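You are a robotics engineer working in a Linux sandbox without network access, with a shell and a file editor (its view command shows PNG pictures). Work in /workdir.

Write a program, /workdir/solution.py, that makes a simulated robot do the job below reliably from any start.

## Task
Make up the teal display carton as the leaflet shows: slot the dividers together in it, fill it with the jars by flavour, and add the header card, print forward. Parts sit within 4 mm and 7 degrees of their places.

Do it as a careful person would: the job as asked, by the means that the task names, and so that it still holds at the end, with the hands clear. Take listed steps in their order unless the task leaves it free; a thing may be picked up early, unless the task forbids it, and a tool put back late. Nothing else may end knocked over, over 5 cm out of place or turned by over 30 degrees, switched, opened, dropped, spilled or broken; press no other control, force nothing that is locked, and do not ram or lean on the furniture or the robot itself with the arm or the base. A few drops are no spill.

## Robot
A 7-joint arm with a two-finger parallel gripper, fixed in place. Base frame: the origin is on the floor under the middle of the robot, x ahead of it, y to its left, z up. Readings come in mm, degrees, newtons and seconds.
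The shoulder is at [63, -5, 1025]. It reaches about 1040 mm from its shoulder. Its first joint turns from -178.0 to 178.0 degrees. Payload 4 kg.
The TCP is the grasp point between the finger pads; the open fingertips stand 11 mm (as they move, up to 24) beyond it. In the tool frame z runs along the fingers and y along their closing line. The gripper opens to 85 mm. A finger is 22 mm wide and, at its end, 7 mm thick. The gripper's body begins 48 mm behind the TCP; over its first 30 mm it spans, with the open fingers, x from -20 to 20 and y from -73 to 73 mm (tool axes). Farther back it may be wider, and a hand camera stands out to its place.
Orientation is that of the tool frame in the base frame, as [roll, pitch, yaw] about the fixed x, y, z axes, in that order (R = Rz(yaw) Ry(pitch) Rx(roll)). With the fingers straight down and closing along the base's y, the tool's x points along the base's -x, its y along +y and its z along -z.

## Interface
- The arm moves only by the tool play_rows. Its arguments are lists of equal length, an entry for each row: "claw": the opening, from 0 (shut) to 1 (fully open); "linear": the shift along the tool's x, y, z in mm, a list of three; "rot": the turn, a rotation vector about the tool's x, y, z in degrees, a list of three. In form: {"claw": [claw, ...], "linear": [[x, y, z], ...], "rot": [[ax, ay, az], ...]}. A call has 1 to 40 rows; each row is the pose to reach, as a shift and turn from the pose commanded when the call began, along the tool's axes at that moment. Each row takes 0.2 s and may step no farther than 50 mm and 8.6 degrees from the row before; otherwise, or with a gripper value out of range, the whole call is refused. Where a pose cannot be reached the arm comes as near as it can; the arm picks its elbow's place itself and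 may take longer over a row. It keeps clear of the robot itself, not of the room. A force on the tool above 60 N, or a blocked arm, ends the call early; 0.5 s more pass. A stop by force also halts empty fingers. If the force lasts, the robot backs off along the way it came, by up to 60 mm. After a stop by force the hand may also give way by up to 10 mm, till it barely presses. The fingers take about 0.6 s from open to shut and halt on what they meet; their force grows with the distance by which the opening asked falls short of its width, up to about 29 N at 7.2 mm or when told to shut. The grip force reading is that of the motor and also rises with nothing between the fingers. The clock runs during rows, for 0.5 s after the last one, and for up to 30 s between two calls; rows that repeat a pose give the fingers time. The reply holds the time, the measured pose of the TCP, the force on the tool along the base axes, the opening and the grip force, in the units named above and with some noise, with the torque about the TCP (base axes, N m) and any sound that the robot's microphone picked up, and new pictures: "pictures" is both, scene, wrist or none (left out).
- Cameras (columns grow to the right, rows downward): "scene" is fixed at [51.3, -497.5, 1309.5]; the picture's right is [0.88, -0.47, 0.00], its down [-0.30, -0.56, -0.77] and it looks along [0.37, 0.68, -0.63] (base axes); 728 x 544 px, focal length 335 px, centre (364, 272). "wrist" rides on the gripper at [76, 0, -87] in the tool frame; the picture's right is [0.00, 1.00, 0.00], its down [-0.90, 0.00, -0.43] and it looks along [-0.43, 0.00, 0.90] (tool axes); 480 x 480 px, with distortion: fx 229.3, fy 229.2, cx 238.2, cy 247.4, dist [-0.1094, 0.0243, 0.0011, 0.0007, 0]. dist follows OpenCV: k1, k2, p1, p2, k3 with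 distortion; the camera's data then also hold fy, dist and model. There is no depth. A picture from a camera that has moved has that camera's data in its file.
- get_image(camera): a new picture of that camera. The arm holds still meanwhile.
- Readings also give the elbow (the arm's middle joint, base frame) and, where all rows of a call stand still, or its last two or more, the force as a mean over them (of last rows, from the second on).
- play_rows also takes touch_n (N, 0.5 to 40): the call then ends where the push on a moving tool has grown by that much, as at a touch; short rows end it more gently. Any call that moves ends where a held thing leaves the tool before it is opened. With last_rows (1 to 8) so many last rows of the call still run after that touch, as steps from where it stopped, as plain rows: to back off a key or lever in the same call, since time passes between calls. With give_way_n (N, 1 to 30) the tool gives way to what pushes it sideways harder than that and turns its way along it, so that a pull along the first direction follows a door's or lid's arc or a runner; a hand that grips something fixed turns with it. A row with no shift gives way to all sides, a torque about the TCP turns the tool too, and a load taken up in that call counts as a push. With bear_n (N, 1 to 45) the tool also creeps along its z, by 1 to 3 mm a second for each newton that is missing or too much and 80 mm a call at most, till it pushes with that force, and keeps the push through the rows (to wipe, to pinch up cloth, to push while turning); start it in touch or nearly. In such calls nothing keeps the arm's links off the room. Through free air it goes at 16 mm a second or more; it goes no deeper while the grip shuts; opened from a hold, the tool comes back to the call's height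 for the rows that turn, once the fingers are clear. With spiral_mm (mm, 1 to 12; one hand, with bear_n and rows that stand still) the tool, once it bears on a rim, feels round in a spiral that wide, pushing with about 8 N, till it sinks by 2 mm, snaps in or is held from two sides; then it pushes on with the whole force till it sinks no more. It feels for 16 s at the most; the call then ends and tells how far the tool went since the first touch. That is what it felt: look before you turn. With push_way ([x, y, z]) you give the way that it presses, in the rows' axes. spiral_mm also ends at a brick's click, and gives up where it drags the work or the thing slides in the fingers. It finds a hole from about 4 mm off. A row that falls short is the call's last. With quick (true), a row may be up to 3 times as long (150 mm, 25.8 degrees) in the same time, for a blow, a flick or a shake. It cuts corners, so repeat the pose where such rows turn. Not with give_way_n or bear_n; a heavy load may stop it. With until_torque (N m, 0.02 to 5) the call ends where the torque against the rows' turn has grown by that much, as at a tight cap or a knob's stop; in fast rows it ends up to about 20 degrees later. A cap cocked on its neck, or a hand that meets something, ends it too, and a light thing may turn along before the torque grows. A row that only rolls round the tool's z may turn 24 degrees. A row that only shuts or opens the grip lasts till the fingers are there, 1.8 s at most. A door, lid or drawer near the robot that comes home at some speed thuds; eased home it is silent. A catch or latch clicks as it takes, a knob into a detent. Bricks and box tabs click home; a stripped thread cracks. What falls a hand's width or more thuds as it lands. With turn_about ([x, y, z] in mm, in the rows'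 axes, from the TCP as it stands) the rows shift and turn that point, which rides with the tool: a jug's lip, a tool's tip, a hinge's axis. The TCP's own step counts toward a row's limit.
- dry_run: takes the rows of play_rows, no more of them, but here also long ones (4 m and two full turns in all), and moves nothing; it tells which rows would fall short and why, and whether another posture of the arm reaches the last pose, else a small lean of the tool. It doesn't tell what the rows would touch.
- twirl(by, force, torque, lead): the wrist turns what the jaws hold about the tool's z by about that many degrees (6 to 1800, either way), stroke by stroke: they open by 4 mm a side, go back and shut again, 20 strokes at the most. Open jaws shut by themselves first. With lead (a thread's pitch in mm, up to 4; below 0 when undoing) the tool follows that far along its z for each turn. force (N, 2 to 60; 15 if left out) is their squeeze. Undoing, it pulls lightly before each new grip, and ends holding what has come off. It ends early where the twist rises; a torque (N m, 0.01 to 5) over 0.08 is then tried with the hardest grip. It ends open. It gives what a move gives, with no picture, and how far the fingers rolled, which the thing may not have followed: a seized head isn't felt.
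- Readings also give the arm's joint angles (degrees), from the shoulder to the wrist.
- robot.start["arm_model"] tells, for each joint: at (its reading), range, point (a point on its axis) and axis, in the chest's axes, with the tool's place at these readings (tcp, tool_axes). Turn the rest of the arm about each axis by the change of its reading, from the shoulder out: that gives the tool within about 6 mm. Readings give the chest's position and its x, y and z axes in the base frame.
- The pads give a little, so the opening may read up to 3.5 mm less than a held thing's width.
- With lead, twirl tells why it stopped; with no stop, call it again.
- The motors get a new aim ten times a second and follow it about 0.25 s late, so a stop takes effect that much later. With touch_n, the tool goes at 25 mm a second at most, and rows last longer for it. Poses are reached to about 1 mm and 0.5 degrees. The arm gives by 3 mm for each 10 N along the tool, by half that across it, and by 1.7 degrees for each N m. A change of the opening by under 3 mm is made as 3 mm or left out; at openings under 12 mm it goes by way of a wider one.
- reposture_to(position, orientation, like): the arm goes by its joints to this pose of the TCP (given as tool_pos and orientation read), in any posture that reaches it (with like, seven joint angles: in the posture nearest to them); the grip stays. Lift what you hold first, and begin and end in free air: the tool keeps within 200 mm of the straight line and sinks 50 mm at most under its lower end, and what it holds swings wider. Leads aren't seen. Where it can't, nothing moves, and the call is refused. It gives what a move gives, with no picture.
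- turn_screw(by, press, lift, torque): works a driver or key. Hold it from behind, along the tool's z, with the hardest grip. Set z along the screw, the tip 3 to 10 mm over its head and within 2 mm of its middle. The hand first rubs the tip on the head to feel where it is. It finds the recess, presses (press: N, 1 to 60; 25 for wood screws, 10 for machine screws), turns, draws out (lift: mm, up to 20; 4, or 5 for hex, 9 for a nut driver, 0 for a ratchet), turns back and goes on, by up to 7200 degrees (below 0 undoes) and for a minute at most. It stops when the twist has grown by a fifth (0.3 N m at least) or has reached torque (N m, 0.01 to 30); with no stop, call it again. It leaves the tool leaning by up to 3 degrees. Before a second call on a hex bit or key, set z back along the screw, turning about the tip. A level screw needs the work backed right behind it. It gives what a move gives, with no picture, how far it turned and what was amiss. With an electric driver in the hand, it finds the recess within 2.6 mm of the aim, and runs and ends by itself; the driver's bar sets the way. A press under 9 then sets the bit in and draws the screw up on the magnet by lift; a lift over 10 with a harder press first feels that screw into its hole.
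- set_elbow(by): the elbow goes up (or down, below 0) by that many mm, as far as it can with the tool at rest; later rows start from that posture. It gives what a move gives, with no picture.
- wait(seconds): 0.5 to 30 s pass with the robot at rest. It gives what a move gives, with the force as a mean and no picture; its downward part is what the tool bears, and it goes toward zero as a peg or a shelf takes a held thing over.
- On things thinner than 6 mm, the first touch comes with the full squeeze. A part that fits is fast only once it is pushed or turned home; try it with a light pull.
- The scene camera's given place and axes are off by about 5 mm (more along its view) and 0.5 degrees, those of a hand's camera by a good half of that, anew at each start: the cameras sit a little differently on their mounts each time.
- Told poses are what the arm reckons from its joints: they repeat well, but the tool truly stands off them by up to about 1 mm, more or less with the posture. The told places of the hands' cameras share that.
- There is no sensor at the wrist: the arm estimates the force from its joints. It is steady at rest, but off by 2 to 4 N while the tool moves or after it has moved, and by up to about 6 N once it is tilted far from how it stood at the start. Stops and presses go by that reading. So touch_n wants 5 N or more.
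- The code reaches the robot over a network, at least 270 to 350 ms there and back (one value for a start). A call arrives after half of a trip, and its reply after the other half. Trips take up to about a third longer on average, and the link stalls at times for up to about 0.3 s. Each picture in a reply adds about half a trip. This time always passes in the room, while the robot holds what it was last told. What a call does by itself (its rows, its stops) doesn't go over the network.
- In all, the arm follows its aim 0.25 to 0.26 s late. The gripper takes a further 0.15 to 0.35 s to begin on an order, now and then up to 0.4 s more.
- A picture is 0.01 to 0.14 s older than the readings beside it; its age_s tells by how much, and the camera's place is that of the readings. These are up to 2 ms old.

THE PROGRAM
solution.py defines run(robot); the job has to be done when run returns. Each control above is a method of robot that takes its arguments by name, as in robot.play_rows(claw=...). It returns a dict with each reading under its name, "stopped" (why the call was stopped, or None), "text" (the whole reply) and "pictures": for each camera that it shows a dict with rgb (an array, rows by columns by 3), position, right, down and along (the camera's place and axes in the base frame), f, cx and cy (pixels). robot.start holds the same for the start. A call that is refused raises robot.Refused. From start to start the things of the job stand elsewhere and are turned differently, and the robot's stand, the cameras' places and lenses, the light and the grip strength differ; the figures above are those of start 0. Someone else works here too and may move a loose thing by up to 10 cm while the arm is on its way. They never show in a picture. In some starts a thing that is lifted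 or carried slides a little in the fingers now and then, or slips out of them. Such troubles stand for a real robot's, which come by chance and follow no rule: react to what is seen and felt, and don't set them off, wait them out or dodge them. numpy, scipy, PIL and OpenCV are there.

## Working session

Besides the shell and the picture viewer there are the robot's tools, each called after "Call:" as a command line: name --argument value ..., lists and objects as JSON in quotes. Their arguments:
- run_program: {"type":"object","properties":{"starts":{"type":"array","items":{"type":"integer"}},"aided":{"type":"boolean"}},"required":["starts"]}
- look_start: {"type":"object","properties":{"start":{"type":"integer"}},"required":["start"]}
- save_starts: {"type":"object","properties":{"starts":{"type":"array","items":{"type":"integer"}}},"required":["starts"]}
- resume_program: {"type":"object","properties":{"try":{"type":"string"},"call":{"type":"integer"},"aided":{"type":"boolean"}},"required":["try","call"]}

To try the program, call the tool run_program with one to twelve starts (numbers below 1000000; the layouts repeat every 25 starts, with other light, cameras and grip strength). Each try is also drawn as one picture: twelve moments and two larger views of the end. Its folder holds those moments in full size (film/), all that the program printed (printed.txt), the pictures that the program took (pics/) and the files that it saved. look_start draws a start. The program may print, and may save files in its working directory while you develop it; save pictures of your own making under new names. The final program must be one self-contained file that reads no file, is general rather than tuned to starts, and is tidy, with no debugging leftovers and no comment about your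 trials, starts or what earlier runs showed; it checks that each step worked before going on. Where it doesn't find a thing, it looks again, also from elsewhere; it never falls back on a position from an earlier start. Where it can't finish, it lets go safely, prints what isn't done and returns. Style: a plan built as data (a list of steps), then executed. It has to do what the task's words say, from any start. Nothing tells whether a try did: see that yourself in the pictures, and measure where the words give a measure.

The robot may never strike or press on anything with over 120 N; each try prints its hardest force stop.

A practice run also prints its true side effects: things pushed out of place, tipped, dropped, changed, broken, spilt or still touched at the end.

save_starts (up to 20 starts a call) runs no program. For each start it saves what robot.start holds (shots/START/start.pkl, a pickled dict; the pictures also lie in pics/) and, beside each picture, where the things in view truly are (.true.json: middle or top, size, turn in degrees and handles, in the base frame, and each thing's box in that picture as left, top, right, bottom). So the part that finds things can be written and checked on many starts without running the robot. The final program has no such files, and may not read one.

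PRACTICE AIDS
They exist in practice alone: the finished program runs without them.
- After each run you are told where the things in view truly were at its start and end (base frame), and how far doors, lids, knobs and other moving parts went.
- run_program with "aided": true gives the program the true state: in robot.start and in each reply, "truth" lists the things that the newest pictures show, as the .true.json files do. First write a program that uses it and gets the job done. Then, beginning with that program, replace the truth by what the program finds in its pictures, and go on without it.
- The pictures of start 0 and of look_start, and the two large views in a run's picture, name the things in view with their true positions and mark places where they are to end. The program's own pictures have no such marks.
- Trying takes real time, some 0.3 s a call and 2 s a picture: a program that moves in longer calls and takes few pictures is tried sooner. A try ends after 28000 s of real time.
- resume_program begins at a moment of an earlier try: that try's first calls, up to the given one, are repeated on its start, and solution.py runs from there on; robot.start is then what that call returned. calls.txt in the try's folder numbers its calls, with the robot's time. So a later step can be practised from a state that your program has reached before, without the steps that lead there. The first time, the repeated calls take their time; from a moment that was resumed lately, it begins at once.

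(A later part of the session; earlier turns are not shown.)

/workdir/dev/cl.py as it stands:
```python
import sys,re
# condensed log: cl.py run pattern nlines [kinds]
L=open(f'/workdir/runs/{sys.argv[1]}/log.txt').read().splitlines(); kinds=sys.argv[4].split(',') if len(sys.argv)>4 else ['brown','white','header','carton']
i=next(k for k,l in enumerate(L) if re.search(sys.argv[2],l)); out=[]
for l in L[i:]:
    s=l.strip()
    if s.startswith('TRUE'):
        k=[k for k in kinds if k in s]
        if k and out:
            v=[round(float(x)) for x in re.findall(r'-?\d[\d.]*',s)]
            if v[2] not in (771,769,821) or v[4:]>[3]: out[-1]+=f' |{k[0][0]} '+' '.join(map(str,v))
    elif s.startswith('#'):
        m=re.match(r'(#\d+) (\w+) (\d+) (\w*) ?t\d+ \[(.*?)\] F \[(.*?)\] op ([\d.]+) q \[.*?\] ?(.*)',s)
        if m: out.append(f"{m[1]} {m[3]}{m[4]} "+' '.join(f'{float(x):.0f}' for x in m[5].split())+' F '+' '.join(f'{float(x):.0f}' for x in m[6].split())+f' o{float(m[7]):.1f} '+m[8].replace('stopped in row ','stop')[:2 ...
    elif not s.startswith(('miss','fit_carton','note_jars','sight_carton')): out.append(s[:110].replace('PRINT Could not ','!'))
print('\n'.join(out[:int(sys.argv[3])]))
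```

Call:
run_program --starts '[207,620,700,701,702,703,704,705,706,707,708,709]' --aided true

```text
start 207: the program ran to its end; ended at 944 s after 218 calls; force stops 0; side effects: none; picture: runs/043_start207/film.png
truly, at the start (base frame, mm): display carton middle [716.0, -69.0, 767.0], turned 179.0 degrees; brown divider strip middle [619.0, 152.0, 771.0], turned -91.0 degrees; white divider strip middle [701.0, 151.0, 771.0], turned -91.0 degrees; brown divider strip middle [660.0, 152.0, 771.0], turned -91.0 degrees; white divider strip middle [742.0, 151.0, 771.0], turned -91.0 degrees; header card middle [781.0, 150.0, 821.0], turned -91.0 degrees; orange trial jar middle [592.0, 331.0, 782.0], turned 126.0 degrees; orange trial jar middle [505.0, -43.0, 782.0], turned 93.0 degrees; orange trial jar middle [630.0, -210.0, 782.0], turned 15.0 degrees; lemon trial jar middle [507.0, 45.0, 782.0], turned -23.0 degrees; lemon trial jar middle [527.0, -241.0, 782.0], turned 102.0 degrees; lemon trial jar middle [760.0, -222.0, 782.0], turned 10.0 degrees; guava trial jar middle [549.0, 161.0, 782.0], turned 13.0 degrees; guava trial jar middle [452.0, -116.0, 782.0], turned 105.0 degrees; guava trial jar middle [443.0, -208.0, 782.0], turned 176.0 degrees
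truly, at the end (base frame, mm): display carton middle [707.0, -67.0, 767.0], turned 180.0 degrees; brown divider strip middle [707.0, -92.0, 769.0], turned 180.0 degrees; white divider strip middle [735.0, -64.0, 769.0], turned 90.0 degrees; brown divider strip middle [707.0, -35.0, 769.0], turned 180.0 degrees; white divider strip middle [678.0, -64.0, 769.0], turned 90.0 degrees; header card middle [707.0, -152.0, 819.0], turned 180.0 degrees; orange trial jar middle [766.0, -63.0, 786.0], turned 47.0 degrees; orange trial jar middle [764.0, -7.0, 786.0], turned 100.0 degrees; orange trial jar middle [764.0, -120.0, 786.0], turned 28.0 degrees; lemon trial jar middle [707.0, -63.0, 786.0], turned -128.0 degrees; lemon trial jar middle [707.0, -120.0, 786.0], turned 145.0 degrees; lemon trial jar middle [706.0, -5.0, 786.0], turned -16.0 degrees; guava trial jar middle [650.0, -121.0, 786.0], turned 15.0 degrees; guava trial jar middle [651.0, -6.0, 786.0], turned 145.0 degrees; guava trial jar middle [650.0, -64.0, 786.0], turned 101.0 degrees; slotted block middle [689.0, 151.0, 751.0], turned -103.0 degrees
Could not set the header aside to make room for the hand: the header card did not go in
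Could not put the orange jar in the middle row: the orange jar has slipped out of the fingers
Could not put the guava jar in the front row: the guava jar has slipped out of the fingers
The display is made up.

start 620: the program ran to its end; ended at 883 s after 203 calls; force stops 0; side effects: none; picture: runs/043_start620/film.png
truly, at the start (base frame, mm): display carton middle [623.0, -149.0, 767.0], turned -150.0 degrees; brown divider strip middle [757.0, 101.0, 771.0], turned -155.0 degrees; white divider strip middle [792.0, 27.0, 771.0], turned -155.0 degrees; brown divider strip middle [774.0, 64.0, 771.0], turned -155.0 degrees; white divider strip middle [809.0, -10.0, 771.0], turned -155.0 degrees; header card middle [826.0, -46.0, 821.0], turned -155.0 degrees; orange trial jar middle [702.0, 211.0, 782.0], turned -137.0 degrees; orange trial jar middle [518.0, -3.0, 782.0], turned -85.0 degrees; orange trial jar middle [494.0, -261.0, 782.0], turned -21.0 degrees; lemon trial jar middle [585.0, 72.0, 782.0], turned -48.0 degrees; lemon trial jar middle [432.0, -196.0, 782.0], turned -74.0 degrees; lemon trial jar middle [563.0, -321.0, 782.0], turned -77.0 degrees; guava trial jar middle [652.0, 115.0, 782.0], turned -27.0 degrees; guava trial jar middle [451.0, -57.0, 782.0], turned 62.0 degrees; guava trial jar middle [366.0, -137.0, 782.0], turned 86.0 degrees
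truly, at the end (base frame, mm): display carton middle [619.0, -148.0, 767.0], turned -151.0 degrees; brown divider strip middle [630.0, -170.0, 769.0], turned -151.0 degrees; white divider strip middle [642.0, -131.0, 769.0], turned 119.0 degrees; brown divider strip middle [603.0, -120.0, 769.0], turned -151.0 degrees; white divider strip middle [592.0, -159.0, 769.0], turned 119.0 degrees; header card middle [660.0, -224.0, 819.0], turned -151.0 degrees; orange trial jar middle [695.0, -166.0, 786.0], turned -173.0 degrees; orange trial jar middle [639.0, -67.0, 786.0], turned -59.0 degrees; orange trial jar middle [667.0, -117.0, 786.0], turned -45.0 degrees; lemon trial jar middle [617.0, -145.0, 786.0], turned -54.0 degrees; lemon trial jar middle [588.0, -94.0, 786.0], turned -120.0 degrees; lemon trial jar middle [645.0, -194.0, 786.0], turned -55.0 degrees; guava trial jar middle [595.0, -222.0, 786.0], turned -46.0 degrees; guava trial jar middle [567.0, -172.0, 786.0], turned -14.0 degrees; guava trial jar middle [540.0, -122.0, 786.0], turned 9.0 degrees; drink mix display leaflet middle [797.0, -318.0, 873.0], turned -136.0 degrees
Could not slot in the back brown divider: the brown card did not go in
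The display is made up.

start 700: the program ran to its end; ended at 828 s after 190 calls; force stops 0; side effects: none; picture: runs/043_start700/film.png
truly, at the start (base frame, mm): display carton middle [611.0, -192.0, 767.0], turned -135.0 degrees; brown divider strip middle [736.0, -29.0, 771.0], turned -136.0 degrees; white divider strip middle [793.0, -88.0, 771.0], turned -136.0 degrees; brown divider strip middle [765.0, -58.0, 771.0], turned -136.0 degrees; white divider strip middle [821.0, -118.0, 771.0], turned -136.0 degrees; header card middle [848.0, -146.0, 821.0], turned -136.0 degrees; orange trial jar middle [736.0, 63.0, 782.0], turned -147.0 degrees; orange trial jar middle [502.0, -54.0, 782.0], turned -55.0 degrees; orange trial jar middle [488.0, -331.0, 782.0], turned -27.0 degrees; lemon trial jar middle [567.0, -6.0, 782.0], turned -37.0 degrees; lemon trial jar middle [448.0, -249.0, 782.0], turned -74.0 degrees; lemon trial jar middle [577.0, -376.0, 782.0], turned -14.0 degrees; guava trial jar middle [649.0, 27.0, 782.0], turned -29.0 degrees; guava trial jar middle [454.0, -118.0, 782.0], turned 138.0 degrees; guava trial jar middle [331.0, -239.0, 782.0], turned -50.0 degrees
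truly, at the end (base frame, mm): display carton middle [607.0, -187.0, 767.0], turned -134.0 degrees; brown divider strip middle [624.0, -205.0, 769.0], turned -135.0 degrees; white divider strip middle [624.0, -165.0, 769.0], turned 136.0 degrees; brown divider strip middle [583.0, -165.0, 769.0], turned -135.0 degrees; white divider strip middle [584.0, -205.0, 769.0], turned 136.0 degrees; header card middle [667.0, -248.0, 819.0], turned -135.0 degrees; orange trial jar middle [644.0, -144.0, 786.0], turned -171.0 degrees; orange trial jar middle [605.0, -104.0, 786.0], turned -8.0 degrees; orange trial jar middle [684.0, -184.0, 786.0], turned -2.0 degrees; lemon trial jar middle [604.0, -184.0, 786.0], turned -7.0 degrees; lemon trial jar middle [564.0, -144.0, 786.0], turned 7.0 degrees; lemon trial jar middle [646.0, -224.0, 786.0], turned 34.0 degrees; guava trial jar middle [605.0, -264.0, 786.0], turned -20.0 degrees; guava trial jar middle [564.0, -226.0, 786.0], turned -141.0 degrees; guava trial jar middle [524.0, -185.0, 786.0], turned 71.0 degrees; drink mix display leaflet middle [823.0, -412.0, 873.0], turned -140.0 degrees
The display is made up.

start 701: the program ran to its end; ended at 832 s after 193 calls; force stops 0; side effects: none; picture: runs/043_start701/film.png
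truly, at the start (base frame, mm): display carton middle [620.0, -198.0, 767.0], turned -144.0 degrees; brown divider strip middle [749.0, 72.0, 771.0], turned -166.0 degrees; white divider strip middle [768.0, -7.0, 771.0], turned -166.0 degrees; brown divider strip middle [759.0, 33.0, 771.0], turned -166.0 degrees; white divider strip middle [778.0, -47.0, 771.0], turned -166.0 degrees; header card middle [788.0, -85.0, 821.0], turned -166.0 degrees; orange trial jar middle [716.0, 178.0, 782.0], turned -51.0 degrees; orange trial jar middle [476.0, -43.0, 782.0], turned -47.0 degrees; orange trial jar middle [486.0, -304.0, 782.0], turned -25.0 degrees; lemon trial jar middle [520.0, 44.0, 782.0], turned 25.0 degrees; lemon trial jar middle [371.0, -237.0, 782.0], turned -71.0 degrees; lemon trial jar middle [576.0, -389.0, 782.0], turned -28.0 degrees; guava trial jar middle [577.0, 92.0, 782.0], turned -43.0 degrees; guava trial jar middle [397.0, -148.0, 782.0], turned -55.0 degrees; guava trial jar middle [301.0, -180.0, 782.0], turned 164.0 degrees
truly, at the end (base frame, mm): display carton middle [609.0, -198.0, 767.0], turned -144.0 degrees; brown divider strip middle [624.0, -218.0, 769.0], turned -144.0 degrees; white divider strip middle [630.0, -178.0, 769.0], turned 126.0 degrees; brown divider strip middle [591.0, -172.0, 769.0], turned -144.0 degrees; white divider strip middle [585.0, -212.0, 769.0], turned 126.0 degrees; header card middle [659.0, -268.0, 819.0], turned -144.0 degrees; orange trial jar middle [686.0, -208.0, 786.0], turned -88.0 degrees; orange trial jar middle [619.0, -115.0, 786.0], turned 7.0 degrees; orange trial jar middle [653.0, -161.0, 786.0], turned 18.0 degrees; lemon trial jar middle [607.0, -195.0, 786.0], turned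 56.0 degrees; lemon trial jar middle [573.0, -148.0, 786.0], turned -110.0 degrees; lemon trial jar middle [641.0, -241.0, 786.0], turned 10.0 degrees; guava trial jar middle [594.0, -275.0, 786.0], turned -75.0 degrees; guava trial jar middle [560.0, -228.0, 786.0], turned -114.0 degrees; guava trial jar middle [526.0, -182.0, 786.0], turned 105.0 degrees; drink mix display leaflet middle [786.0, -400.0, 873.0], turned -139.0 degrees
Could not set the header aside to make room for the hand: the hand did not get where it should
The display is made up.

start 702: the program ran to its end; ended at 945 s after 212 calls; force stops 0; side effects: none; picture: runs/043_start702/film.png
truly, at the start (base frame, mm): display carton middle [565.0, -240.0, 767.0], turned -131.0 degrees; brown divider strip middle [745.0, -4.0, 771.0], turned -158.0 degrees; white divider strip middle [775.0, -80.0, 771.0], turned -158.0 degrees; brown divider strip middle [760.0, -42.0, 771.0], turned -158.0 degrees; white divider strip middle [790.0, -119.0, 771.0], turned -158.0 degrees; header card middle [805.0, -155.0, 821.0], turned -158.0 degrees; orange trial jar middle [711.0, 93.0, 782.0], turned -47.0 degrees; orange trial jar middle [461.0, -86.0, 782.0], turned -54.0 degrees; orange trial jar middle [366.0, -365.0, 782.0], turned 70.0 degrees; lemon trial jar middle [529.0, -32.0, 782.0], turned -37.0 degrees; lemon trial jar middle [364.0, -248.0, 782.0], turned 112.0 degrees; lemon trial jar middle [497.0, -418.0, 782.0], turned 70.0 degrees; guava trial jar middle [581.0, 48.0, 782.0], turned -119.0 degrees; guava trial jar middle [334.0, -160.0, 782.0], turned 84.0 degrees; guava trial jar middle [271.0, -225.0, 782.0], turned 115.0 degrees; drink mix display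 leaflet middle [760.0, -430.0, 873.0], turned -137.0 degrees
truly, at the end (base frame, mm): display carton middle [565.0, -240.0, 767.0], turned -130.0 degrees; brown divider strip middle [584.0, -257.0, 769.0], turned -130.0 degrees; white divider strip middle [581.0, -216.0, 769.0], turned 140.0 degrees; brown divider strip middle [541.0, -219.0, 769.0], turned -130.0 degrees; white divider strip middle [544.0, -260.0, 769.0], turned 140.0 degrees; header card middle [631.0, -297.0, 819.0], turned -130.0 degrees; orange trial jar middle [643.0, -230.0, 786.0], turned -82.0 degrees; orange trial jar middle [556.0, -157.0, 786.0], turned -144.0 degrees; orange trial jar middle [600.0, -195.0, 786.0], turned 62.0 degrees; lemon trial jar middle [563.0, -238.0, 786.0], turned -73.0 degrees; lemon trial jar middle [519.0, -201.0, 786.0], turned 86.0 degrees; lemon trial jar middle [605.0, -275.0, 786.0], turned 122.0 degrees; guava trial jar middle [569.0, -318.0, 786.0], turned -137.0 degrees; guava trial jar middle [527.0, -281.0, 786.0], turned -151.0 degrees; guava trial jar middle [483.0, -245.0, 786.0], turned 80.0 degrees; slotted block middle [775.0, -84.0, 751.0], turned -159.0 degrees
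Could not slot in the back brown divider: the brown card did not go in
The display is made up.

start 703: the program ran to its end; ended at 577 s after 128 calls; force stops 0; side effects: none; picture: runs/043_start703/film.png
truly, at the start (base frame, mm): display carton middle [673.0, -199.0, 767.0], turned -93.0 degrees; brown divider strip middle [583.0, 28.0, 771.0], turned -89.0 degrees; white divider strip middle [665.0, 29.0, 771.0], turned -89.0 degrees; brown divider strip middle [624.0, 28.0, 771.0], turned -89.0 degrees; white divider strip middle [706.0, 29.0, 771.0], turned -89.0 degrees; header card middle [745.0, 29.0, 821.0], turned -89.0 degrees; orange trial jar middle [637.0, 195.0, 782.0], turned 75.0 degrees; orange trial jar middle [507.0, -191.0, 782.0], turned -83.0 degrees; orange trial jar middle [670.0, -366.0, 782.0], turned 82.0 degrees; lemon trial jar middle [516.0, -113.0, 782.0], turned 24.0 degrees; lemon trial jar middle [583.0, -348.0, 782.0], turned -112.0 degrees; lemon trial jar middle [812.0, -363.0, 782.0], turned 58.0 degrees; guava trial jar middle [501.0, -12.0, 782.0], turned 5.0 degrees; guava trial jar middle [498.0, -282.0, 782.0], turned 74.0 degrees; guava trial jar middle [506.0, -365.0, 782.0], turned 79.0 degrees; thread guard middle [550.0, 385.0, 744.0], turned 180.0 degrees
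truly, at the end (base frame, mm): display carton middle [670.0, -197.0, 767.0], turned -93.0 degrees; brown divider strip middle [695.0, -198.0, 769.0], turned 87.0 degrees; white divider strip middle [669.0, -168.0, 769.0], turned 176.0 degrees; brown divider strip middle [638.0, -195.0, 769.0], turned 87.0 degrees; white divider strip middle [706.0, 29.0, 771.0], turned -90.0 degrees; header card middle [778.0, 24.0, 792.0], turned -89.0 degrees; orange trial jar middle [637.0, 195.0, 782.0], turned 75.0 degrees; orange trial jar middle [507.0, -191.0, 782.0], turned -83.0 degrees; orange trial jar middle [670.0, -366.0, 782.0], turned 82.0 degrees; lemon trial jar middle [516.0, -113.0, 782.0], turned 24.0 degrees; lemon trial jar middle [583.0, -348.0, 782.0], turned -112.0 degrees; lemon trial jar middle [812.0, -363.0, 782.0], turned 58.0 degrees; guava trial jar middle [501.0, -12.0, 782.0], turned 5.0 degrees; guava trial jar middle [498.0, -282.0, 782.0], turned 74.0 degrees; guava trial jar middle [506.0, -365.0, 782.0], turned 79.0 degrees; slotted block middle [668.0, 29.0, 751.0], turned -90.0 degrees
Could not set the header aside to make room for the hand: the header card has slipped out of the fingers
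Could not set the header aside to make room for the hand: the header card has fallen where it cannot be picked up
Could not set the header aside to make room for the hand: the header card has fallen where it cannot be picked up
Could not set the header aside to make room for the hand: the header card has fallen where it cannot be picked up
Could not set the header aside to make room for the hand: the header card has fallen where it cannot be picked up
Could not set the header aside to make room for the hand: the header card has fallen where it cannot be picked up
Could not set the header aside to make room for the hand: the header card has fallen where it cannot be picked up
Could not set the header aside to make room for the hand: the header card has fallen where it cannot be picked up
Could not set the header aside to make room for the hand: the header card has fallen where it cannot be picked up
Not done: set the header aside to make room for the hand; slot in the right white divider; put the orange jar in the back row; put the lemon jar in the back row; put the guava jar in the back row; put the orange jar in the middle row; put the lemon jar in the middle row; put the guava jar in the middle row; put the orange jar in the front row; put the lemon jar in the front row; put the guava jar in the front row; check the jars; bring the header's slot within reach; add the header card, print forward; put the carton back; check the display

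start 704: the program ran to its end; ended at 1102 s after 252 calls; force stops 0; side effects: none; picture: runs/043_start704/film.png
truly, at the start (base frame, mm): display carton middle [613.0, -155.0, 767.0], turned 137.0 degrees; brown divider strip middle [732.0, 22.0, 771.0], turned -129.0 degrees; white divider strip middle [796.0, -29.0, 771.0], turned -129.0 degrees; brown divider strip middle [764.0, -4.0, 771.0], turned -129.0 degrees; white divider strip middle [828.0, -55.0, 771.0], turned -129.0 degrees; header card middle [858.0, -79.0, 821.0], turned -129.0 degrees; orange trial jar middle [680.0, 127.0, 782.0], turned 172.0 degrees; orange trial jar middle [502.0, -64.0, 782.0], turned 118.0 degrees; orange trial jar middle [438.0, -302.0, 782.0], turned -36.0 degrees; lemon trial jar middle [534.0, 27.0, 782.0], turned -34.0 degrees; lemon trial jar middle [399.0, -230.0, 782.0], turned 135.0 degrees; lemon trial jar middle [540.0, -383.0, 782.0], turned 117.0 degrees; guava trial jar middle [608.0, 86.0, 782.0], turned -52.0 degrees; guava trial jar middle [398.0, -102.0, 782.0], turned 3.0 degrees; guava trial jar middle [342.0, -177.0, 782.0], turned -93.0 degrees
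truly, at the end (base frame, mm): display carton middle [603.0, -151.0, 767.0], turned 139.0 degrees; brown divider strip middle [587.0, -170.0, 769.0], turned 139.0 degrees; white divider strip middle [627.0, -167.0, 769.0], turned -131.0 degrees; brown divider strip middle [624.0, -127.0, 769.0], turned 139.0 degrees; white divider strip middle [584.0, -130.0, 769.0], turned -131.0 degrees; header card middle [668.0, 68.0, 753.0], turned -127.0 degrees; orange trial jar middle [611.0, -228.0, 786.0], turned 136.0 degrees; orange trial jar middle [686.0, -144.0, 786.0], turned -169.0 degrees; orange trial jar middle [649.0, -185.0, 786.0], turned -24.0 degrees; lemon trial jar middle [606.0, -147.0, 786.0], turned -78.0 degrees; lemon trial jar middle [643.0, -106.0, 786.0], turned 154.0 degrees; lemon trial jar middle [568.0, -191.0, 786.0], turned 139.0 degrees; guava trial jar middle [525.0, -153.0, 786.0], turned -109.0 degrees; guava trial jar middle [562.0, -110.0, 786.0], turned -147.0 degrees; guava trial jar middle [599.0, -67.0, 786.0], turned 128.0 degrees; slotted block middle [799.0, -35.0, 751.0], turned -128.0 degrees
Could not put the orange jar in the back row: the orange jar has slipped out of the fingers
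Could not put the guava jar in the middle row: the guava jar has slipped out of the fingers
Could not add the header card, print forward: the header card did not go in
Could not add the header card, print forward: the header card has slipped out of the fingers
Could not add the header card, print forward: the header card has fallen where it cannot be picked up
Could not add the header card, print forward: the header card has fallen where it cannot be picked up
Could not add the header card, print forward: the header card has fallen where it cannot be picked up
Could not add the header card, print forward: the header card has fallen where it cannot be picked up
Could not add the header card, print forward: the header card has fallen where it cannot be picked up
Could not add the header card, print forward: the header card has fallen where it cannot be picked up
Could not add the header card, print forward: the header card has fallen where it cannot be picked up
Not done: add the header card, print forward; put the carton back; check the display

start 705: the program ran to its end; ended at 1048 s after 244 calls; force stops 0; side effects: none; picture: runs/043_start705/film.png
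truly, at the start (base frame, mm): display carton middle [623.0, 327.0, 767.0], turned -44.0 degrees; brown divider strip middle [413.0, 461.0, 771.0], turned -39.0 degrees; white divider strip middle [465.0, 524.0, 771.0], turned -39.0 degrees; brown divider strip middle [439.0, 492.0, 771.0], turned -39.0 degrees; white divider strip middle [491.0, 556.0, 771.0], turned -39.0 degrees; header card middle [516.0, 586.0, 821.0], turned -39.0 degrees; orange trial jar middle [329.0, 604.0, 782.0], turned -29.0 degrees; orange trial jar middle [491.0, 220.0, 782.0], turned 22.0 degrees; orange trial jar middle [774.0, 232.0, 782.0], turned -145.0 degrees; lemon trial jar middle [425.0, 284.0, 782.0], turned 51.0 degrees; lemon trial jar middle [652.0, 159.0, 782.0], turned 45.0 degrees; lemon trial jar middle [840.0, 285.0, 782.0], turned 47.0 degrees; guava trial jar middle [344.0, 338.0, 782.0], turned 149.0 degrees; guava trial jar middle [562.0, 180.0, 782.0], turned 33.0 degrees; guava trial jar middle [626.0, 71.0, 782.0], turned -140.0 degrees; thread guard middle [117.0, 661.0, 744.0], turned -135.0 degrees
truly, at the end (base frame, mm): display carton middle [615.0, 324.0, 767.0], turned -46.0 degrees; brown divider strip middle [633.0, 342.0, 769.0], turned 134.0 degrees; white divider strip middle [592.0, 342.0, 769.0], turned -136.0 degrees; brown divider strip middle [591.0, 301.0, 769.0], turned 134.0 degrees; white divider strip middle [632.0, 301.0, 769.0], turned -135.0 degrees; header card middle [677.0, 383.0, 819.0], turned -46.0 degrees; orange trial jar middle [614.0, 402.0, 786.0], turned -62.0 degrees; orange trial jar middle [573.0, 364.0, 786.0], turned -11.0 degrees; orange trial jar middle [531.0, 322.0, 786.0], turned -99.0 degrees; lemon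 trial jar middle [614.0, 323.0, 786.0], turned 154.0 degrees; lemon trial jar middle [654.0, 361.0, 786.0], turned 37.0 degrees; lemon trial jar middle [570.0, 281.0, 786.0], turned 117.0 degrees; guava trial jar middle [610.0, 239.0, 786.0], turned 129.0 degrees; guava trial jar middle [652.0, 281.0, 786.0], turned 113.0 degrees; guava trial jar middle [695.0, 320.0, 786.0], turned -158.0 degrees; slotted block middle [438.0, 495.0, 751.0], turned -59.0 degrees
Could not slot in the right white divider: the white card is not where it was
Could not slot in the right white divider: the white card did not go in
Could not put the guava jar in the middle row: the guava jar is not where it was
The display is made up.

start 706: the program ran to its end; ended at 1001 s after 234 calls; force stops 0; side effects: none; picture: runs/043_start706/film.png
truly, at the start (base frame, mm): display carton middle [607.0, -184.0, 767.0], turned 56.0 degrees; brown divider strip middle [700.0, 26.0, 771.0], turned -107.0 degrees; white divider strip middle [779.0, 3.0, 771.0], turned -107.0 degrees; brown divider strip middle [740.0, 14.0, 771.0], turned -107.0 degrees; white divider strip middle [818.0, -9.0, 771.0], turned -107.0 degrees; header card middle [856.0, -20.0, 821.0], turned -107.0 degrees; orange trial jar middle [707.0, 184.0, 782.0], turned 41.0 degrees; orange trial jar middle [466.0, -27.0, 782.0], turned -58.0 degrees; orange trial jar middle [422.0, -274.0, 782.0], turned 173.0 degrees; lemon trial jar middle [514.0, 38.0, 782.0], turned -142.0 degrees; lemon trial jar middle [295.0, -220.0, 782.0], turned 66.0 degrees; lemon trial jar middle [504.0, -349.0, 782.0], turned -147.0 degrees; guava trial jar middle [592.0, 104.0, 782.0], turned 103.0 degrees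; guava trial jar middle [437.0, -119.0, 782.0], turned -57.0 degrees; guava trial jar middle [336.0, -153.0, 782.0], turned -35.0 degrees
truly, at the end (base frame, mm): display carton middle [601.0, -191.0, 767.0], turned 59.0 degrees; brown divider strip middle [580.0, -179.0, 769.0], turned -121.0 degrees; white divider strip middle [589.0, -218.0, 769.0], turned 149.0 degrees; brown divider strip middle [628.0, -208.0, 769.0], turned -121.0 degrees; white divider strip middle [619.0, -169.0, 769.0], turned 148.0 degrees; header card middle [528.0, -146.0, 819.0], turned 59.0 degrees; orange trial jar middle [525.0, -214.0, 786.0], turned 20.0 degrees; orange trial jar middle [621.0, -272.0, 786.0], turned -141.0 degrees; orange trial jar middle [575.0, -242.0, 786.0], turned 140.0 degrees; lemon trial jar middle [604.0, -194.0, 786.0], turned -120.0 degrees; lemon trial jar middle [651.0, -224.0, 786.0], turned 41.0 degrees; lemon trial jar middle [556.0, -163.0, 786.0], turned -80.0 degrees; guava trial jar middle [585.0, -115.0, 786.0], turned 115.0 degrees; guava trial jar middle [633.0, -144.0, 786.0], turned -92.0 degrees; guava trial jar middle [681.0, -175.0, 786.0], turned -80.0 degrees; drink mix display leaflet middle [859.0, -259.0, 873.0], turned -138.0 degrees
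Could not slot in the back brown divider: the brown card did not go in
Could not set the header aside to make room for the hand: the header card did not go in
Could not put the lemon jar in the middle row: the lemon jar has slipped out of the fingers
Could not put the lemon jar in the middle row: the lemon jar is not where it was
The display is made up.

start 707: the program ran to its end; ended at 899 s after 203 calls; force stops 0; side effects: none; picture: runs/043_start707/film.png
truly, at the start (base frame, mm): display carton middle [716.0, -69.0, 767.0], turned 179.0 degrees; brown divider strip middle [618.0, 153.0, 771.0], turned -91.0 degrees; white divider strip middle [700.0, 152.0, 771.0], turned -91.0 degrees; brown divider strip middle [659.0, 152.0, 771.0], turned -91.0 degrees; white divider strip middle [741.0, 151.0, 771.0], turned -91.0 degrees; header card middle [781.0, 150.0, 821.0], turned -91.0 degrees; orange trial jar middle [592.0, 331.0, 782.0], turned 126.0 degrees; orange trial jar middle [505.0, -43.0, 782.0], turned 93.0 degrees; orange trial jar middle [630.0, -210.0, 782.0], turned 15.0 degrees; lemon trial jar middle [507.0, 45.0, 782.0], turned -23.0 degrees; lemon trial jar middle [527.0, -240.0, 782.0], turned 102.0 degrees; lemon trial jar middle [760.0, -222.0, 782.0], turned 10.0 degrees; guava trial jar middle [549.0, 161.0, 782.0], turned 13.0 degrees; guava trial jar middle [452.0, -116.0, 782.0], turned 105.0 degrees; guava trial jar middle [444.0, -208.0, 782.0], turned 176.0 degrees; wing nut middle [560.0, 470.0, 749.0], turned -70.0 degrees
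truly, at the end (base frame, mm): display carton middle [710.0, -69.0, 767.0], turned 180.0 degrees; brown divider strip middle [711.0, -94.0, 769.0], turned 180.0 degrees; white divider strip middle [739.0, -65.0, 769.0], turned 90.0 degrees; brown divider strip middle [711.0, -37.0, 769.0], turned 180.0 degrees; white divider strip middle [682.0, -65.0, 769.0], turned 90.0 degrees; header card middle [711.0, -153.0, 819.0], turned 180.0 degrees; orange trial jar middle [768.0, -65.0, 786.0], turned 44.0 degrees; orange trial jar middle [768.0, -8.0, 786.0], turned 100.0 degrees; orange trial jar middle [768.0, -121.0, 786.0], turned 28.0 degrees; lemon trial jar middle [711.0, -66.0, 786.0], turned -128.0 degrees; lemon trial jar middle [711.0, -121.0, 786.0], turned 105.0 degrees; lemon trial jar middle [711.0, -8.0, 786.0], turned -15.0 degrees; guava trial jar middle [655.0, -122.0, 786.0], turned 15.0 degrees; guava trial jar middle [654.0, -8.0, 786.0], turned 140.0 degrees; guava trial jar middle [653.0, -64.0, 786.0], turned -149.0 degrees; slotted block middle [687.0, 152.0, 751.0], turned -104.0 degrees
Could not put the orange jar in the middle row: the orange jar did not go in
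The display is made up.

start 708: the program ran to its end; ended at 867 s after 204 calls; force stops 0; side effects: none; picture: runs/043_start708/film.png
truly, at the start (base frame, mm): display carton middle [446.0, 536.0, 767.0], turned -33.0 degrees; brown divider strip middle [204.0, 643.0, 771.0], turned -56.0 degrees; white divider strip middle [272.0, 688.0, 771.0], turned -56.0 degrees; brown divider strip middle [238.0, 665.0, 771.0], turned -56.0 degrees; white divider strip middle [306.0, 711.0, 771.0], turned -56.0 degrees; header card middle [339.0, 732.0, 821.0], turned -56.0 degrees; orange trial jar middle [69.0, 676.0, 782.0], turned -24.0 degrees; orange trial jar middle [290.0, 380.0, 782.0], turned 30.0 degrees; orange trial jar middle [565.0, 356.0, 782.0], turned 45.0 degrees; lemon trial jar middle [222.0, 432.0, 782.0], turned 43.0 degrees; lemon trial jar middle [483.0, 311.0, 782.0], turned 13.0 degrees; lemon trial jar middle [621.0, 444.0, 782.0], turned -5.0 degrees; guava trial jar middle [162.0, 562.0, 782.0], turned 25.0 degrees; guava trial jar middle [385.0, 291.0, 782.0], turned 51.0 degrees; guava trial jar middle [440.0, 210.0, 782.0], turned 157.0 degrees
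truly, at the end (base frame, mm): display carton middle [443.0, 533.0, 767.0], turned -33.0 degrees; brown divider strip middle [456.0, 554.0, 769.0], turned 147.0 degrees; white divider strip middle [417.0, 545.0, 769.0], turned -123.0 degrees; brown divider strip middle [425.0, 505.0, 769.0], turned 147.0 degrees; white divider strip middle [464.0, 514.0, 769.0], turned -123.0 degrees; header card middle [491.0, 605.0, 819.0], turned -33.0 degrees; orange trial jar middle [425.0, 608.0, 786.0], turned -57.0 degrees; orange trial jar middle [361.0, 511.0, 786.0], turned -23.0 degrees; orange trial jar middle [394.0, 560.0, 786.0], turned 63.0 degrees; lemon trial jar middle [409.0, 481.0, 786.0], turned 125.0 degrees; lemon trial jar middle [442.0, 531.0, 786.0], turned 57.0 degrees; lemon trial jar middle [474.0, 577.0, 786.0], turned -40.0 degrees; guava trial jar middle [518.0, 547.0, 786.0], turned -50.0 degrees; guava trial jar middle [489.0, 498.0, 786.0], turned 53.0 degrees; guava trial jar middle [457.0, 449.0, 786.0], turned -70.0 degrees; drink mix display leaflet middle [618.0, 718.0, 873.0], turned -49.0 degrees
The display is made up.

start 709: the program ran to its end; ended at 832 s after 189 calls; force stops 0; side effects: none; picture: runs/043_start709/film.png
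truly, at the start (base frame, mm): display carton middle [614.0, -152.0, 767.0], turned -138.0 degrees; brown divider strip middle [692.0, 67.0, 771.0], turned -119.0 degrees; white divider strip middle [764.0, 28.0, 771.0], turned -119.0 degrees; brown divider strip middle [728.0, 47.0, 771.0], turned -119.0 degrees; white divider strip middle [800.0, 8.0, 771.0], turned -119.0 degrees; header card middle [834.0, -11.0, 821.0], turned -119.0 degrees; orange trial jar middle [692.0, 183.0, 782.0], turned -4.0 degrees; orange trial jar middle [454.0, -30.0, 782.0], turned 35.0 degrees; orange trial jar middle [493.0, -309.0, 782.0], turned 42.0 degrees; lemon trial jar middle [551.0, -5.0, 782.0], turned -29.0 degrees; lemon trial jar middle [391.0, -238.0, 782.0], turned 145.0 degrees; lemon trial jar middle [661.0, -325.0, 782.0], turned -137.0 degrees; guava trial jar middle [586.0, 70.0, 782.0], turned -36.0 degrees; guava trial jar middle [370.0, -123.0, 782.0], turned 20.0 degrees; guava trial jar middle [314.0, -196.0, 782.0], turned 155.0 degrees
truly, at the end (base frame, mm): display carton middle [604.0, -156.0, 767.0], turned -138.0 degrees; brown divider strip middle [621.0, -174.0, 769.0], turned -138.0 degrees; white divider strip middle [623.0, -134.0, 769.0], turned 131.0 degrees; brown divider strip middle [582.0, -132.0, 769.0], turned -138.0 degrees; white divider strip middle [580.0, -171.0, 769.0], turned 132.0 degrees; header card middle [660.0, -220.0, 819.0], turned -139.0 degrees; orange trial jar middle [680.0, -157.0, 786.0], turned -35.0 degrees; orange trial jar middle [606.0, -71.0, 786.0], turned 94.0 degrees; orange trial jar middle [645.0, -115.0, 786.0], turned 81.0 degrees; lemon trial jar middle [602.0, -152.0, 786.0], turned 8.0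 degrees; lemon trial jar middle [564.0, -110.0, 786.0], turned -119.0 degrees; lemon trial jar middle [639.0, -195.0, 786.0], turned -102.0 degrees; guava trial jar middle [597.0, -232.0, 786.0], turned -52.0 degrees; guava trial jar middle [559.0, -190.0, 786.0], turned -43.0 degrees; guava trial jar middle [520.0, -147.0, 786.0], turned 101.0 degrees; drink mix display leaflet middle [863.0, -335.0, 873.0], turned -135.0 degrees
The display is made up.
```

```bash
cd /workdir; python3 dev/cl.py 043_start703 "grasp header" 14 header; echo; python3 dev/cl.py 043_start704 "===== add the header" 42 header,carton
```

```text
grasp header card 3.20
#70 6 748 27 917 F 1 0 -1 o2.9  |h 748 29 853 -90 0
#71 17P 728 28 995 F -1 -0 0 o0.0 stop4: the held thing  |h 778 24 792 -89 67
!set the header aside to make room for the hand: the header card has slipped out of the fingers
#72 4 692 29 1070 F 1 -0 -0 o0.0 
#73 0 459 18 1090 F 0 -1 0 o0.0 
#74 9P 493 -188 1090 F 1 -2 2 o0.0 
note_carton <670.6 -197.3 739.9|-94.0 -0.0 0.0> 0.64
#75 10P 529 54 1090 F 1 -1 2 o0.0 
#76 10P 374 -157 1090 F 0 0 1 o0.0 
note_block <596.7 -204.4 739.9|-94.2 -0.0 0.0> 0 0.58 0.61 0.45 0.51 0.42 0.42 0.47 0.32 0.37
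#77 13P 647 -57 958 F 0 -1 -0 o14.8 
#78 9P 673 14 1011 F 0 -1 0 o14.8 
seek_card 0.18 <-235.5 115.1 2.5|4.1 -0.2 1.9> <726.3 21.7 817.4|-90.1 -0.2 1.9>

===== add the header card, print forward
#187 15P 685 56 980 F -1 -0 0 o14.7 
sight_block <799.1 -29.3 739.9|-127.2 -0.0 0.0> moved <0.6 0.7 0.0|0.6 -0.0 0.0> [0.98] [3.6] [1.51]
#188 19P 760 -8 933 F 0 0 0 o14.7 
sight_block <799.1 -29.3 739.9|-127.1 -0.0 0.0> moved <0.0 0.0 0.0|0.0 -0.0 0.0> [0.98] [3.61] [1.53]
#189 15T 760 -8 885 F 1 -0 0 o14.7 
#190 2 760 -8 885 F 1 -1 0 o3.2 
grasp header card 3.20
#191 5 762 -10 918 F 0 0 0 o2.9 
#192 25P 545 -214 966 F -1 0 3 o2.9  |h 547 -217 869 139 0
HELD header <547.5 -215.4 901.6|139.0 -0.1 0.0>
#193 25T 549 -208 964 F -1 -0 2 o3.2 stop10 |h 548 -213 868 139 3
squared 31.16
#194 3P 548 -208 975 F 0 0 -3 o3.2  |h 547 -213 878 139 2
#195 40T 548 -216 971 F -1 2 2 o2.9  |h 544 -216 874 139 4
#196 40T 554 -220 968 F -4 4 9 o2.9  |c 603 -151 767 139 0 |h 551 -222 872 139 3
fed 6.30
slot_in short header 53.70
#197 7 555 -222 1028 F -1 1 -2 o2.9  |h 552 -223 931 139 3
!add the header card, print forward: the header card did not go in
#198 25P 732 18 1008 F -1 0 0 o2.9  |h 736 21 911 -128 2
HELD header <733.8 20.4 867.3|-127.3 0.0 0.1>
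#199 40T 739 12 935 F -0 0 1 o2.9  |h 743 15 839 -127 2
#200 25T 742 14 933 F -1 0 -0 o2.9 stop11 |h 745 15 837 -127 0
squared -44.20
#201 3P 743 14 942 F 0 1 -0 o2.9  |h 746 16 846 -127 0
#202 40T 742 35 939 F -0 0 1 o0.0 stop30: the held thing |h 667 68 759 -127 94
!add the header card, print forward: the header card has slipped out of the fingers
#203 5 718 35 1070 F 0 -0 -1 o0.0  |h 668 68 753 -127 99
#204 0 460 21 1090 F 1 2 -1 o0.0 
#205 11P 451 -48 1090 F 1 0 -1 o0.0 
note_carton <604.4 -149.8 739.9|139.4 -0.0 0.0> 0.89
#206 9P 424 154 1090 F -1 -0 0 o0.0 
#207 11P 375 -56 1090 F 0 0 -0 o0.0 
#208 13P 677 127 958 F -0 -0 -1 o14.7 
#209 8P 706 73 1010 F -0 1 0 o14.7 
seek_card 0.36 <29.9 -84.0 26.7|-0.7 0.4 -1.5> <715.9 -3.2 841.7|-127.9 0.4 -1.5>
!add the header card, print forward: the header card has fallen where it cannot be picked up
#210 3 706 73 1070 F -0 -0 0 o14.7 
#211 0 458 45 1090 F 0 2 -1 o14.7 
#212 9P 426 -148 1090 F -0 -1 0 o0.0 
note_carton <604.2 -150.7 739.9|139.0 -0.0 0.0> 0.77
```

```bash
cd /workdir && for f in runs/0{2[7-9],3*,4*}_*/log.txt; do grep -q INJECT $f && continue; awk -v f=$(basename $(dirname $f)) '/^HELD/{k=$2} /^squared/{ if ($2>2.5 || ($2<-5 && $2>-42)) s=s" "substr(k,1,1)$2} /slipped out/{ s=s" ["$(NF-7)" "$(NF-6)" slip]"} /^jar short/{ if ($3>3) s=s" j"$3} END{ if(s) print f":"s}' $f; done | sed 's/ has slip/ slip/g' | cut -c1-170 | tail -70; ls runs | wc -l
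```

```text
027_start201: j5.18 h4.59
027_start202: [orange jar slip] h3.25 h4.01
027_start207: [lemon jar slip] [lemon jar slip] [lemon jar slip] [guava jar slip] [lemon jar slip]
029_start318: b6.70
030_start318: b3.60 b17.20 b-6.21 b-7.61 b-7.41 [brown card slip]
031_start317: b5.80 [brown card slip]
033_start404: j46.82 [orange jar slip] [orange jar slip] h4.27
033_start501: j4.22 h3.19
033_start513: j3.87 h6.45 h3.71
033_start521: h4.09 j5.38
036_start404: [brown card slip]
036_start513: j3.14 j4.94
036_start614: [brown card slip] [lemon jar slip] [guava jar slip]
036_start620: b4.60 [orange jar slip] [lemon jar slip]
036_start628: [guava jar slip]
036_start630: h3.60
037_start11: j4.08 j3.98 h6.55
037_start111: [orange jar slip]
037_start18: b19.50 b-9.90 b13.80 b-9.00 b-9.30 b-10.51 b-9.21 b-10.11 b-10.01
037_start20: [orange jar slip] h6.29
037_start202: [brown card slip] h18.35
037_start207: h11.20 [lemon jar slip]
037_start318: b15.60 b5.80 w17.70 w-10.20 w-10.60 w-9.70 w-10.40 w-10.30 w-10.10 w-10.60 w-10.60 w-10.00 w-9.60
037_start404: [brown card slip] h5.02
037_start5: b17.30 [brown card slip]
037_start614: [header card slip] j4.69 j3.89 j6.99
037_start620: b6.70 [header card slip] h6.18
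037_start628: j4.34
042_start202: w2.60 [guava jar slip] [guava jar slip] [guava jar slip]
042_start318: [brown card slip]
042_start404: [orange jar slip]
042_start614: h3.51 j3.30
043_start207: [orange jar slip] j7.01 j5.01 [guava jar slip]
043_start620: w4.81 h4.31
043_start703: b3.40 [header card slip]
043_start704: w26.40 [orange jar slip] [guava jar slip] h31.16 [header card slip]
043_start706: b-41.20 [lemon jar slip]
043_start707: j46.57
215
```

```bash
cd /workdir && python3 dev/rec.py 043_start703 3 0.8 75 77 78 043_start704:206 208 209
```

```text
(no output)
```

View /workdir/dev/m.png

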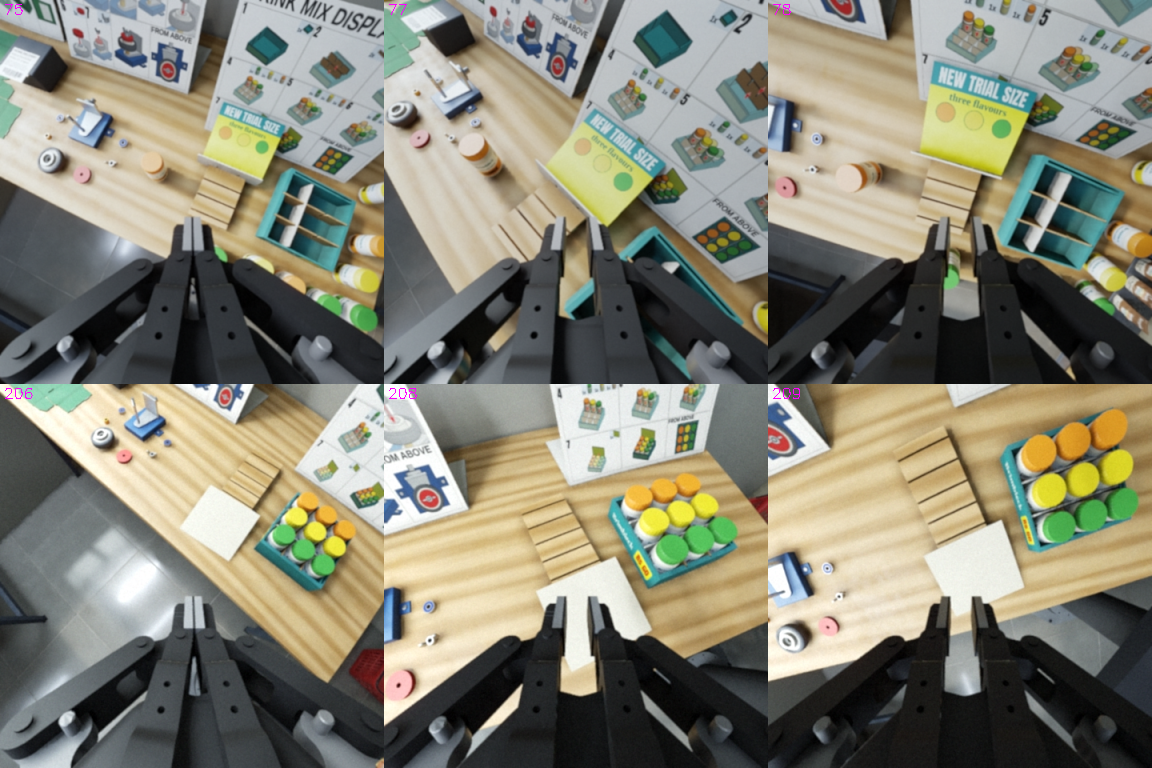

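```bash
cd /workdir && python3 dev/cl.py 043_start702 "grasp brown" 15; echo; python3 dev/cl.py 043_start706 "grasp brown" 16; echo;  python3 dev/cl.py 043_start620 "grasp brown" 16; echo; python3 dev/cl.py 043_start706 "grasp header" 18 header; echo; python3 dev/cl.py 043_start207 "grasp header" 18 header
```

```text
grasp brown card 2.90
#20 5 746 -4 826 F -0 -1 -1 o2.9  |b 745 -5 804 -158 0
#21 20P 584 -256 873 F 0 -1 -2 o2.9  |b 583 -256 851 -131 0
HELD brown <583.4 -256.6 850.9|-131.2 0.0 0.1>
#22 24T 588 -259 841 F -1 -1 1 o2.9 stop24 |b 588 -259 819 -131 0
squared -0.00
#23 3P 588 -259 850 F 0 -1 -1 o2.9  |b 587 -259 828 -131 0
fit_card -0.38 0.01 [27] [28]
#24 40T 576 -248 839 F 0 -2 -0 o2.9  |c 565 -241 767 -131 0 |b 577 -247 817 -123 4
#25 40T 573 -252 839 F 0 -1 -0 o2.9  |c 563 -243 767 -131 0 |b 573 -251 817 -124 4
#26 9TP 579 -262 840 F 0 -1 -0 o2.9  |c 562 -244 767 -131 0 |b 579 -261 818 -131 4
fed 1.40
along -0.12
#27 40T 579 -263 839 F -0 -1 -1 o2.9  |c 561 -245 767 -131 0 |b 579 -262 817 -131 3
#28 40T 579 -263 838 F 0 -1 -0 o2.9  |b 580 -262 816 -131 2

grasp brown card 2.70
#19 5 701 27 826 F 0 0 -0 o2.7  |b 701 26 804 -106 0
#20 18P 584 -171 873 F 1 0 1 o2.7  |b 584 -171 851 -123 0
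HELD brown <584.2 -170.6 851.0|-122.9 -0.0 0.0>
#21 24T 591 -173 841 F 0 -1 2 o2.7 stop24 |b 591 -173 819 -123 0
squared 0.00
#22 3P 590 -173 850 F 1 -0 -1 o2.7  |b 590 -174 828 -123 0
fit_card -0.35 0.20 [25] [32]
#23 40T 576 -163 839 F 1 -1 0 o2.7  |c 606 -186 767 57 0 |b 577 -163 817 -117 4
#24 40T 575 -170 839 F 1 -0 1 o2.7  |c 603 -191 767 57 0 |b 576 -169 817 -117 4
#25 8TP 581 -177 840 F 2 -1 2 o2.7  |c 601 -193 767 58 0 |b 582 -176 818 -124 4
fed 1.30
along 6.52
slot_in short brown 48.60
#26 4P 581 -177 855 F 2 -1 1 o2.7  |b 582 -177 833 -124 4
wedged 0.99 0.63 7.13

grasp brown card 2.90
#18 5 755 99 824 F -2 -1 -1 o2.9  |b 757 101 802 -155 0
#19 21P 633 -173 873 F -1 0 1 o2.9  |b 634 -171 851 -151 0
HELD brown <634.2 -171.9 850.6|-150.6 -0.0 0.0>
#20 25T 636 -176 840 F -1 0 3 o2.9 stop25 |c 623 -150 767 -150 0 |b 637 -174 819 -151 0
squared 0.00
#21 3P 636 -176 850 F -0 -0 0 o2.9  |b 637 -174 828 -151 0
fit_card -0.08 -0.16 [15] [32]
#22 40T 628 -162 838 F 0 -1 1 o2.9  |c 622 -150 767 -151 0 |b 631 -159 817 -143 3
#23 40T 623 -166 838 F 0 -0 1 o2.9  |c 617 -153 767 -151 0 |b 626 -163 817 -143 3
#24 9TP 626 -177 839 F 0 0 -0 o2.9  |c 616 -155 767 -151 0 |b 629 -174 818 -150 4
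fed -1.70
along 4.14
slot_in short brown 48.30
#25 4P 626 -177 854 F -1 0 -0 o2.9  |b 629 -174 833 -150 4
wedged 0.97 0.98 -0.53

grasp header card 3.10
#93 6 818 -39 916 F 2 -1 1 o2.7  |h 823 -34 853 -126 0
#94 16P 718 32 931 F 2 -1 2 o2.7  |h 723 38 869 -126 0
HELD header <722.2 38.1 868.6|-126.1 -0.1 0.1>
#95 40T 726 27 900 F 2 -1 2 o2.7 stop26 |h 731 32 837 -126 0
squared -0.00
#96 3P 725 27 909 F 2 -1 1 o2.7  |h 730 32 847 -126 0
#97 40T 724 46 905 F 2 -2 3 o2.7  |h 725 46 842 -126 6
#98 40T 726 45 904 F 1 -1 9 o2.7  |h 727 46 841 -126 6
fed 6.90
slot_in short header 20.90
#99 7 726 45 962 F 1 -1 1 o2.7  |h 726 45 899 -126 6
!set the header aside to make room for the hand: the header card did not go in
#100 9P 718 33 976 F 1 -2 2 o2.7  |h 723 38 914 -126 0
HELD header <722.7 37.9 868.9|-126.1 -0.0 0.2>
#101 40T 726 27 904 F 2 -0 1 o2.7  |h 731 33 842 -126 0
#102 25T 726 27 899 F 2 -2 2 o2.7 stop10
squared -45.10

grasp header card 2.80
#75 6 765 129 916 F 1 -1 -1 o2.8  |h 767 135 854 -104 0
#76 16P 646 157 930 F 2 1 1 o2.8  |h 647 164 869 -103 0
HELD header <647.3 163.4 868.0|-103.4 -0.2 0.1>
#77 40T 654 155 899 F 1 0 1 o2.8 stop25 |h 656 162 837 -103 0
squared 0.19
#78 3P 654 155 908 F 1 -0 -1 o2.8  |h 656 161 846 -103 0
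#79 40T 645 173 904 F 1 1 2 o2.8  |h 645 173 842 -103 6
#80 40T 649 171 903 F -0 -1 10 o2.8  |h 648 171 841 -103 5
fed 8.60
slot_in short header 20.30
#81 7 648 172 961 F 1 1 -0 o2.8  |h 648 172 899 -103 6
!set the header aside to make room for the hand: the header card did not go in
#82 9P 646 157 976 F 1 -0 0 o2.8  |h 647 164 914 -103 1
HELD header <647.1 163.0 868.0|-103.4 -0.2 -0.1>
#83 40T 654 155 904 F 1 0 1 o2.8  |h 656 162 842 -103 1
#84 25T 655 156 899 F 0 0 1 o2.8 stop10 |h 656 163 837 -103 0
squared -45.10
```

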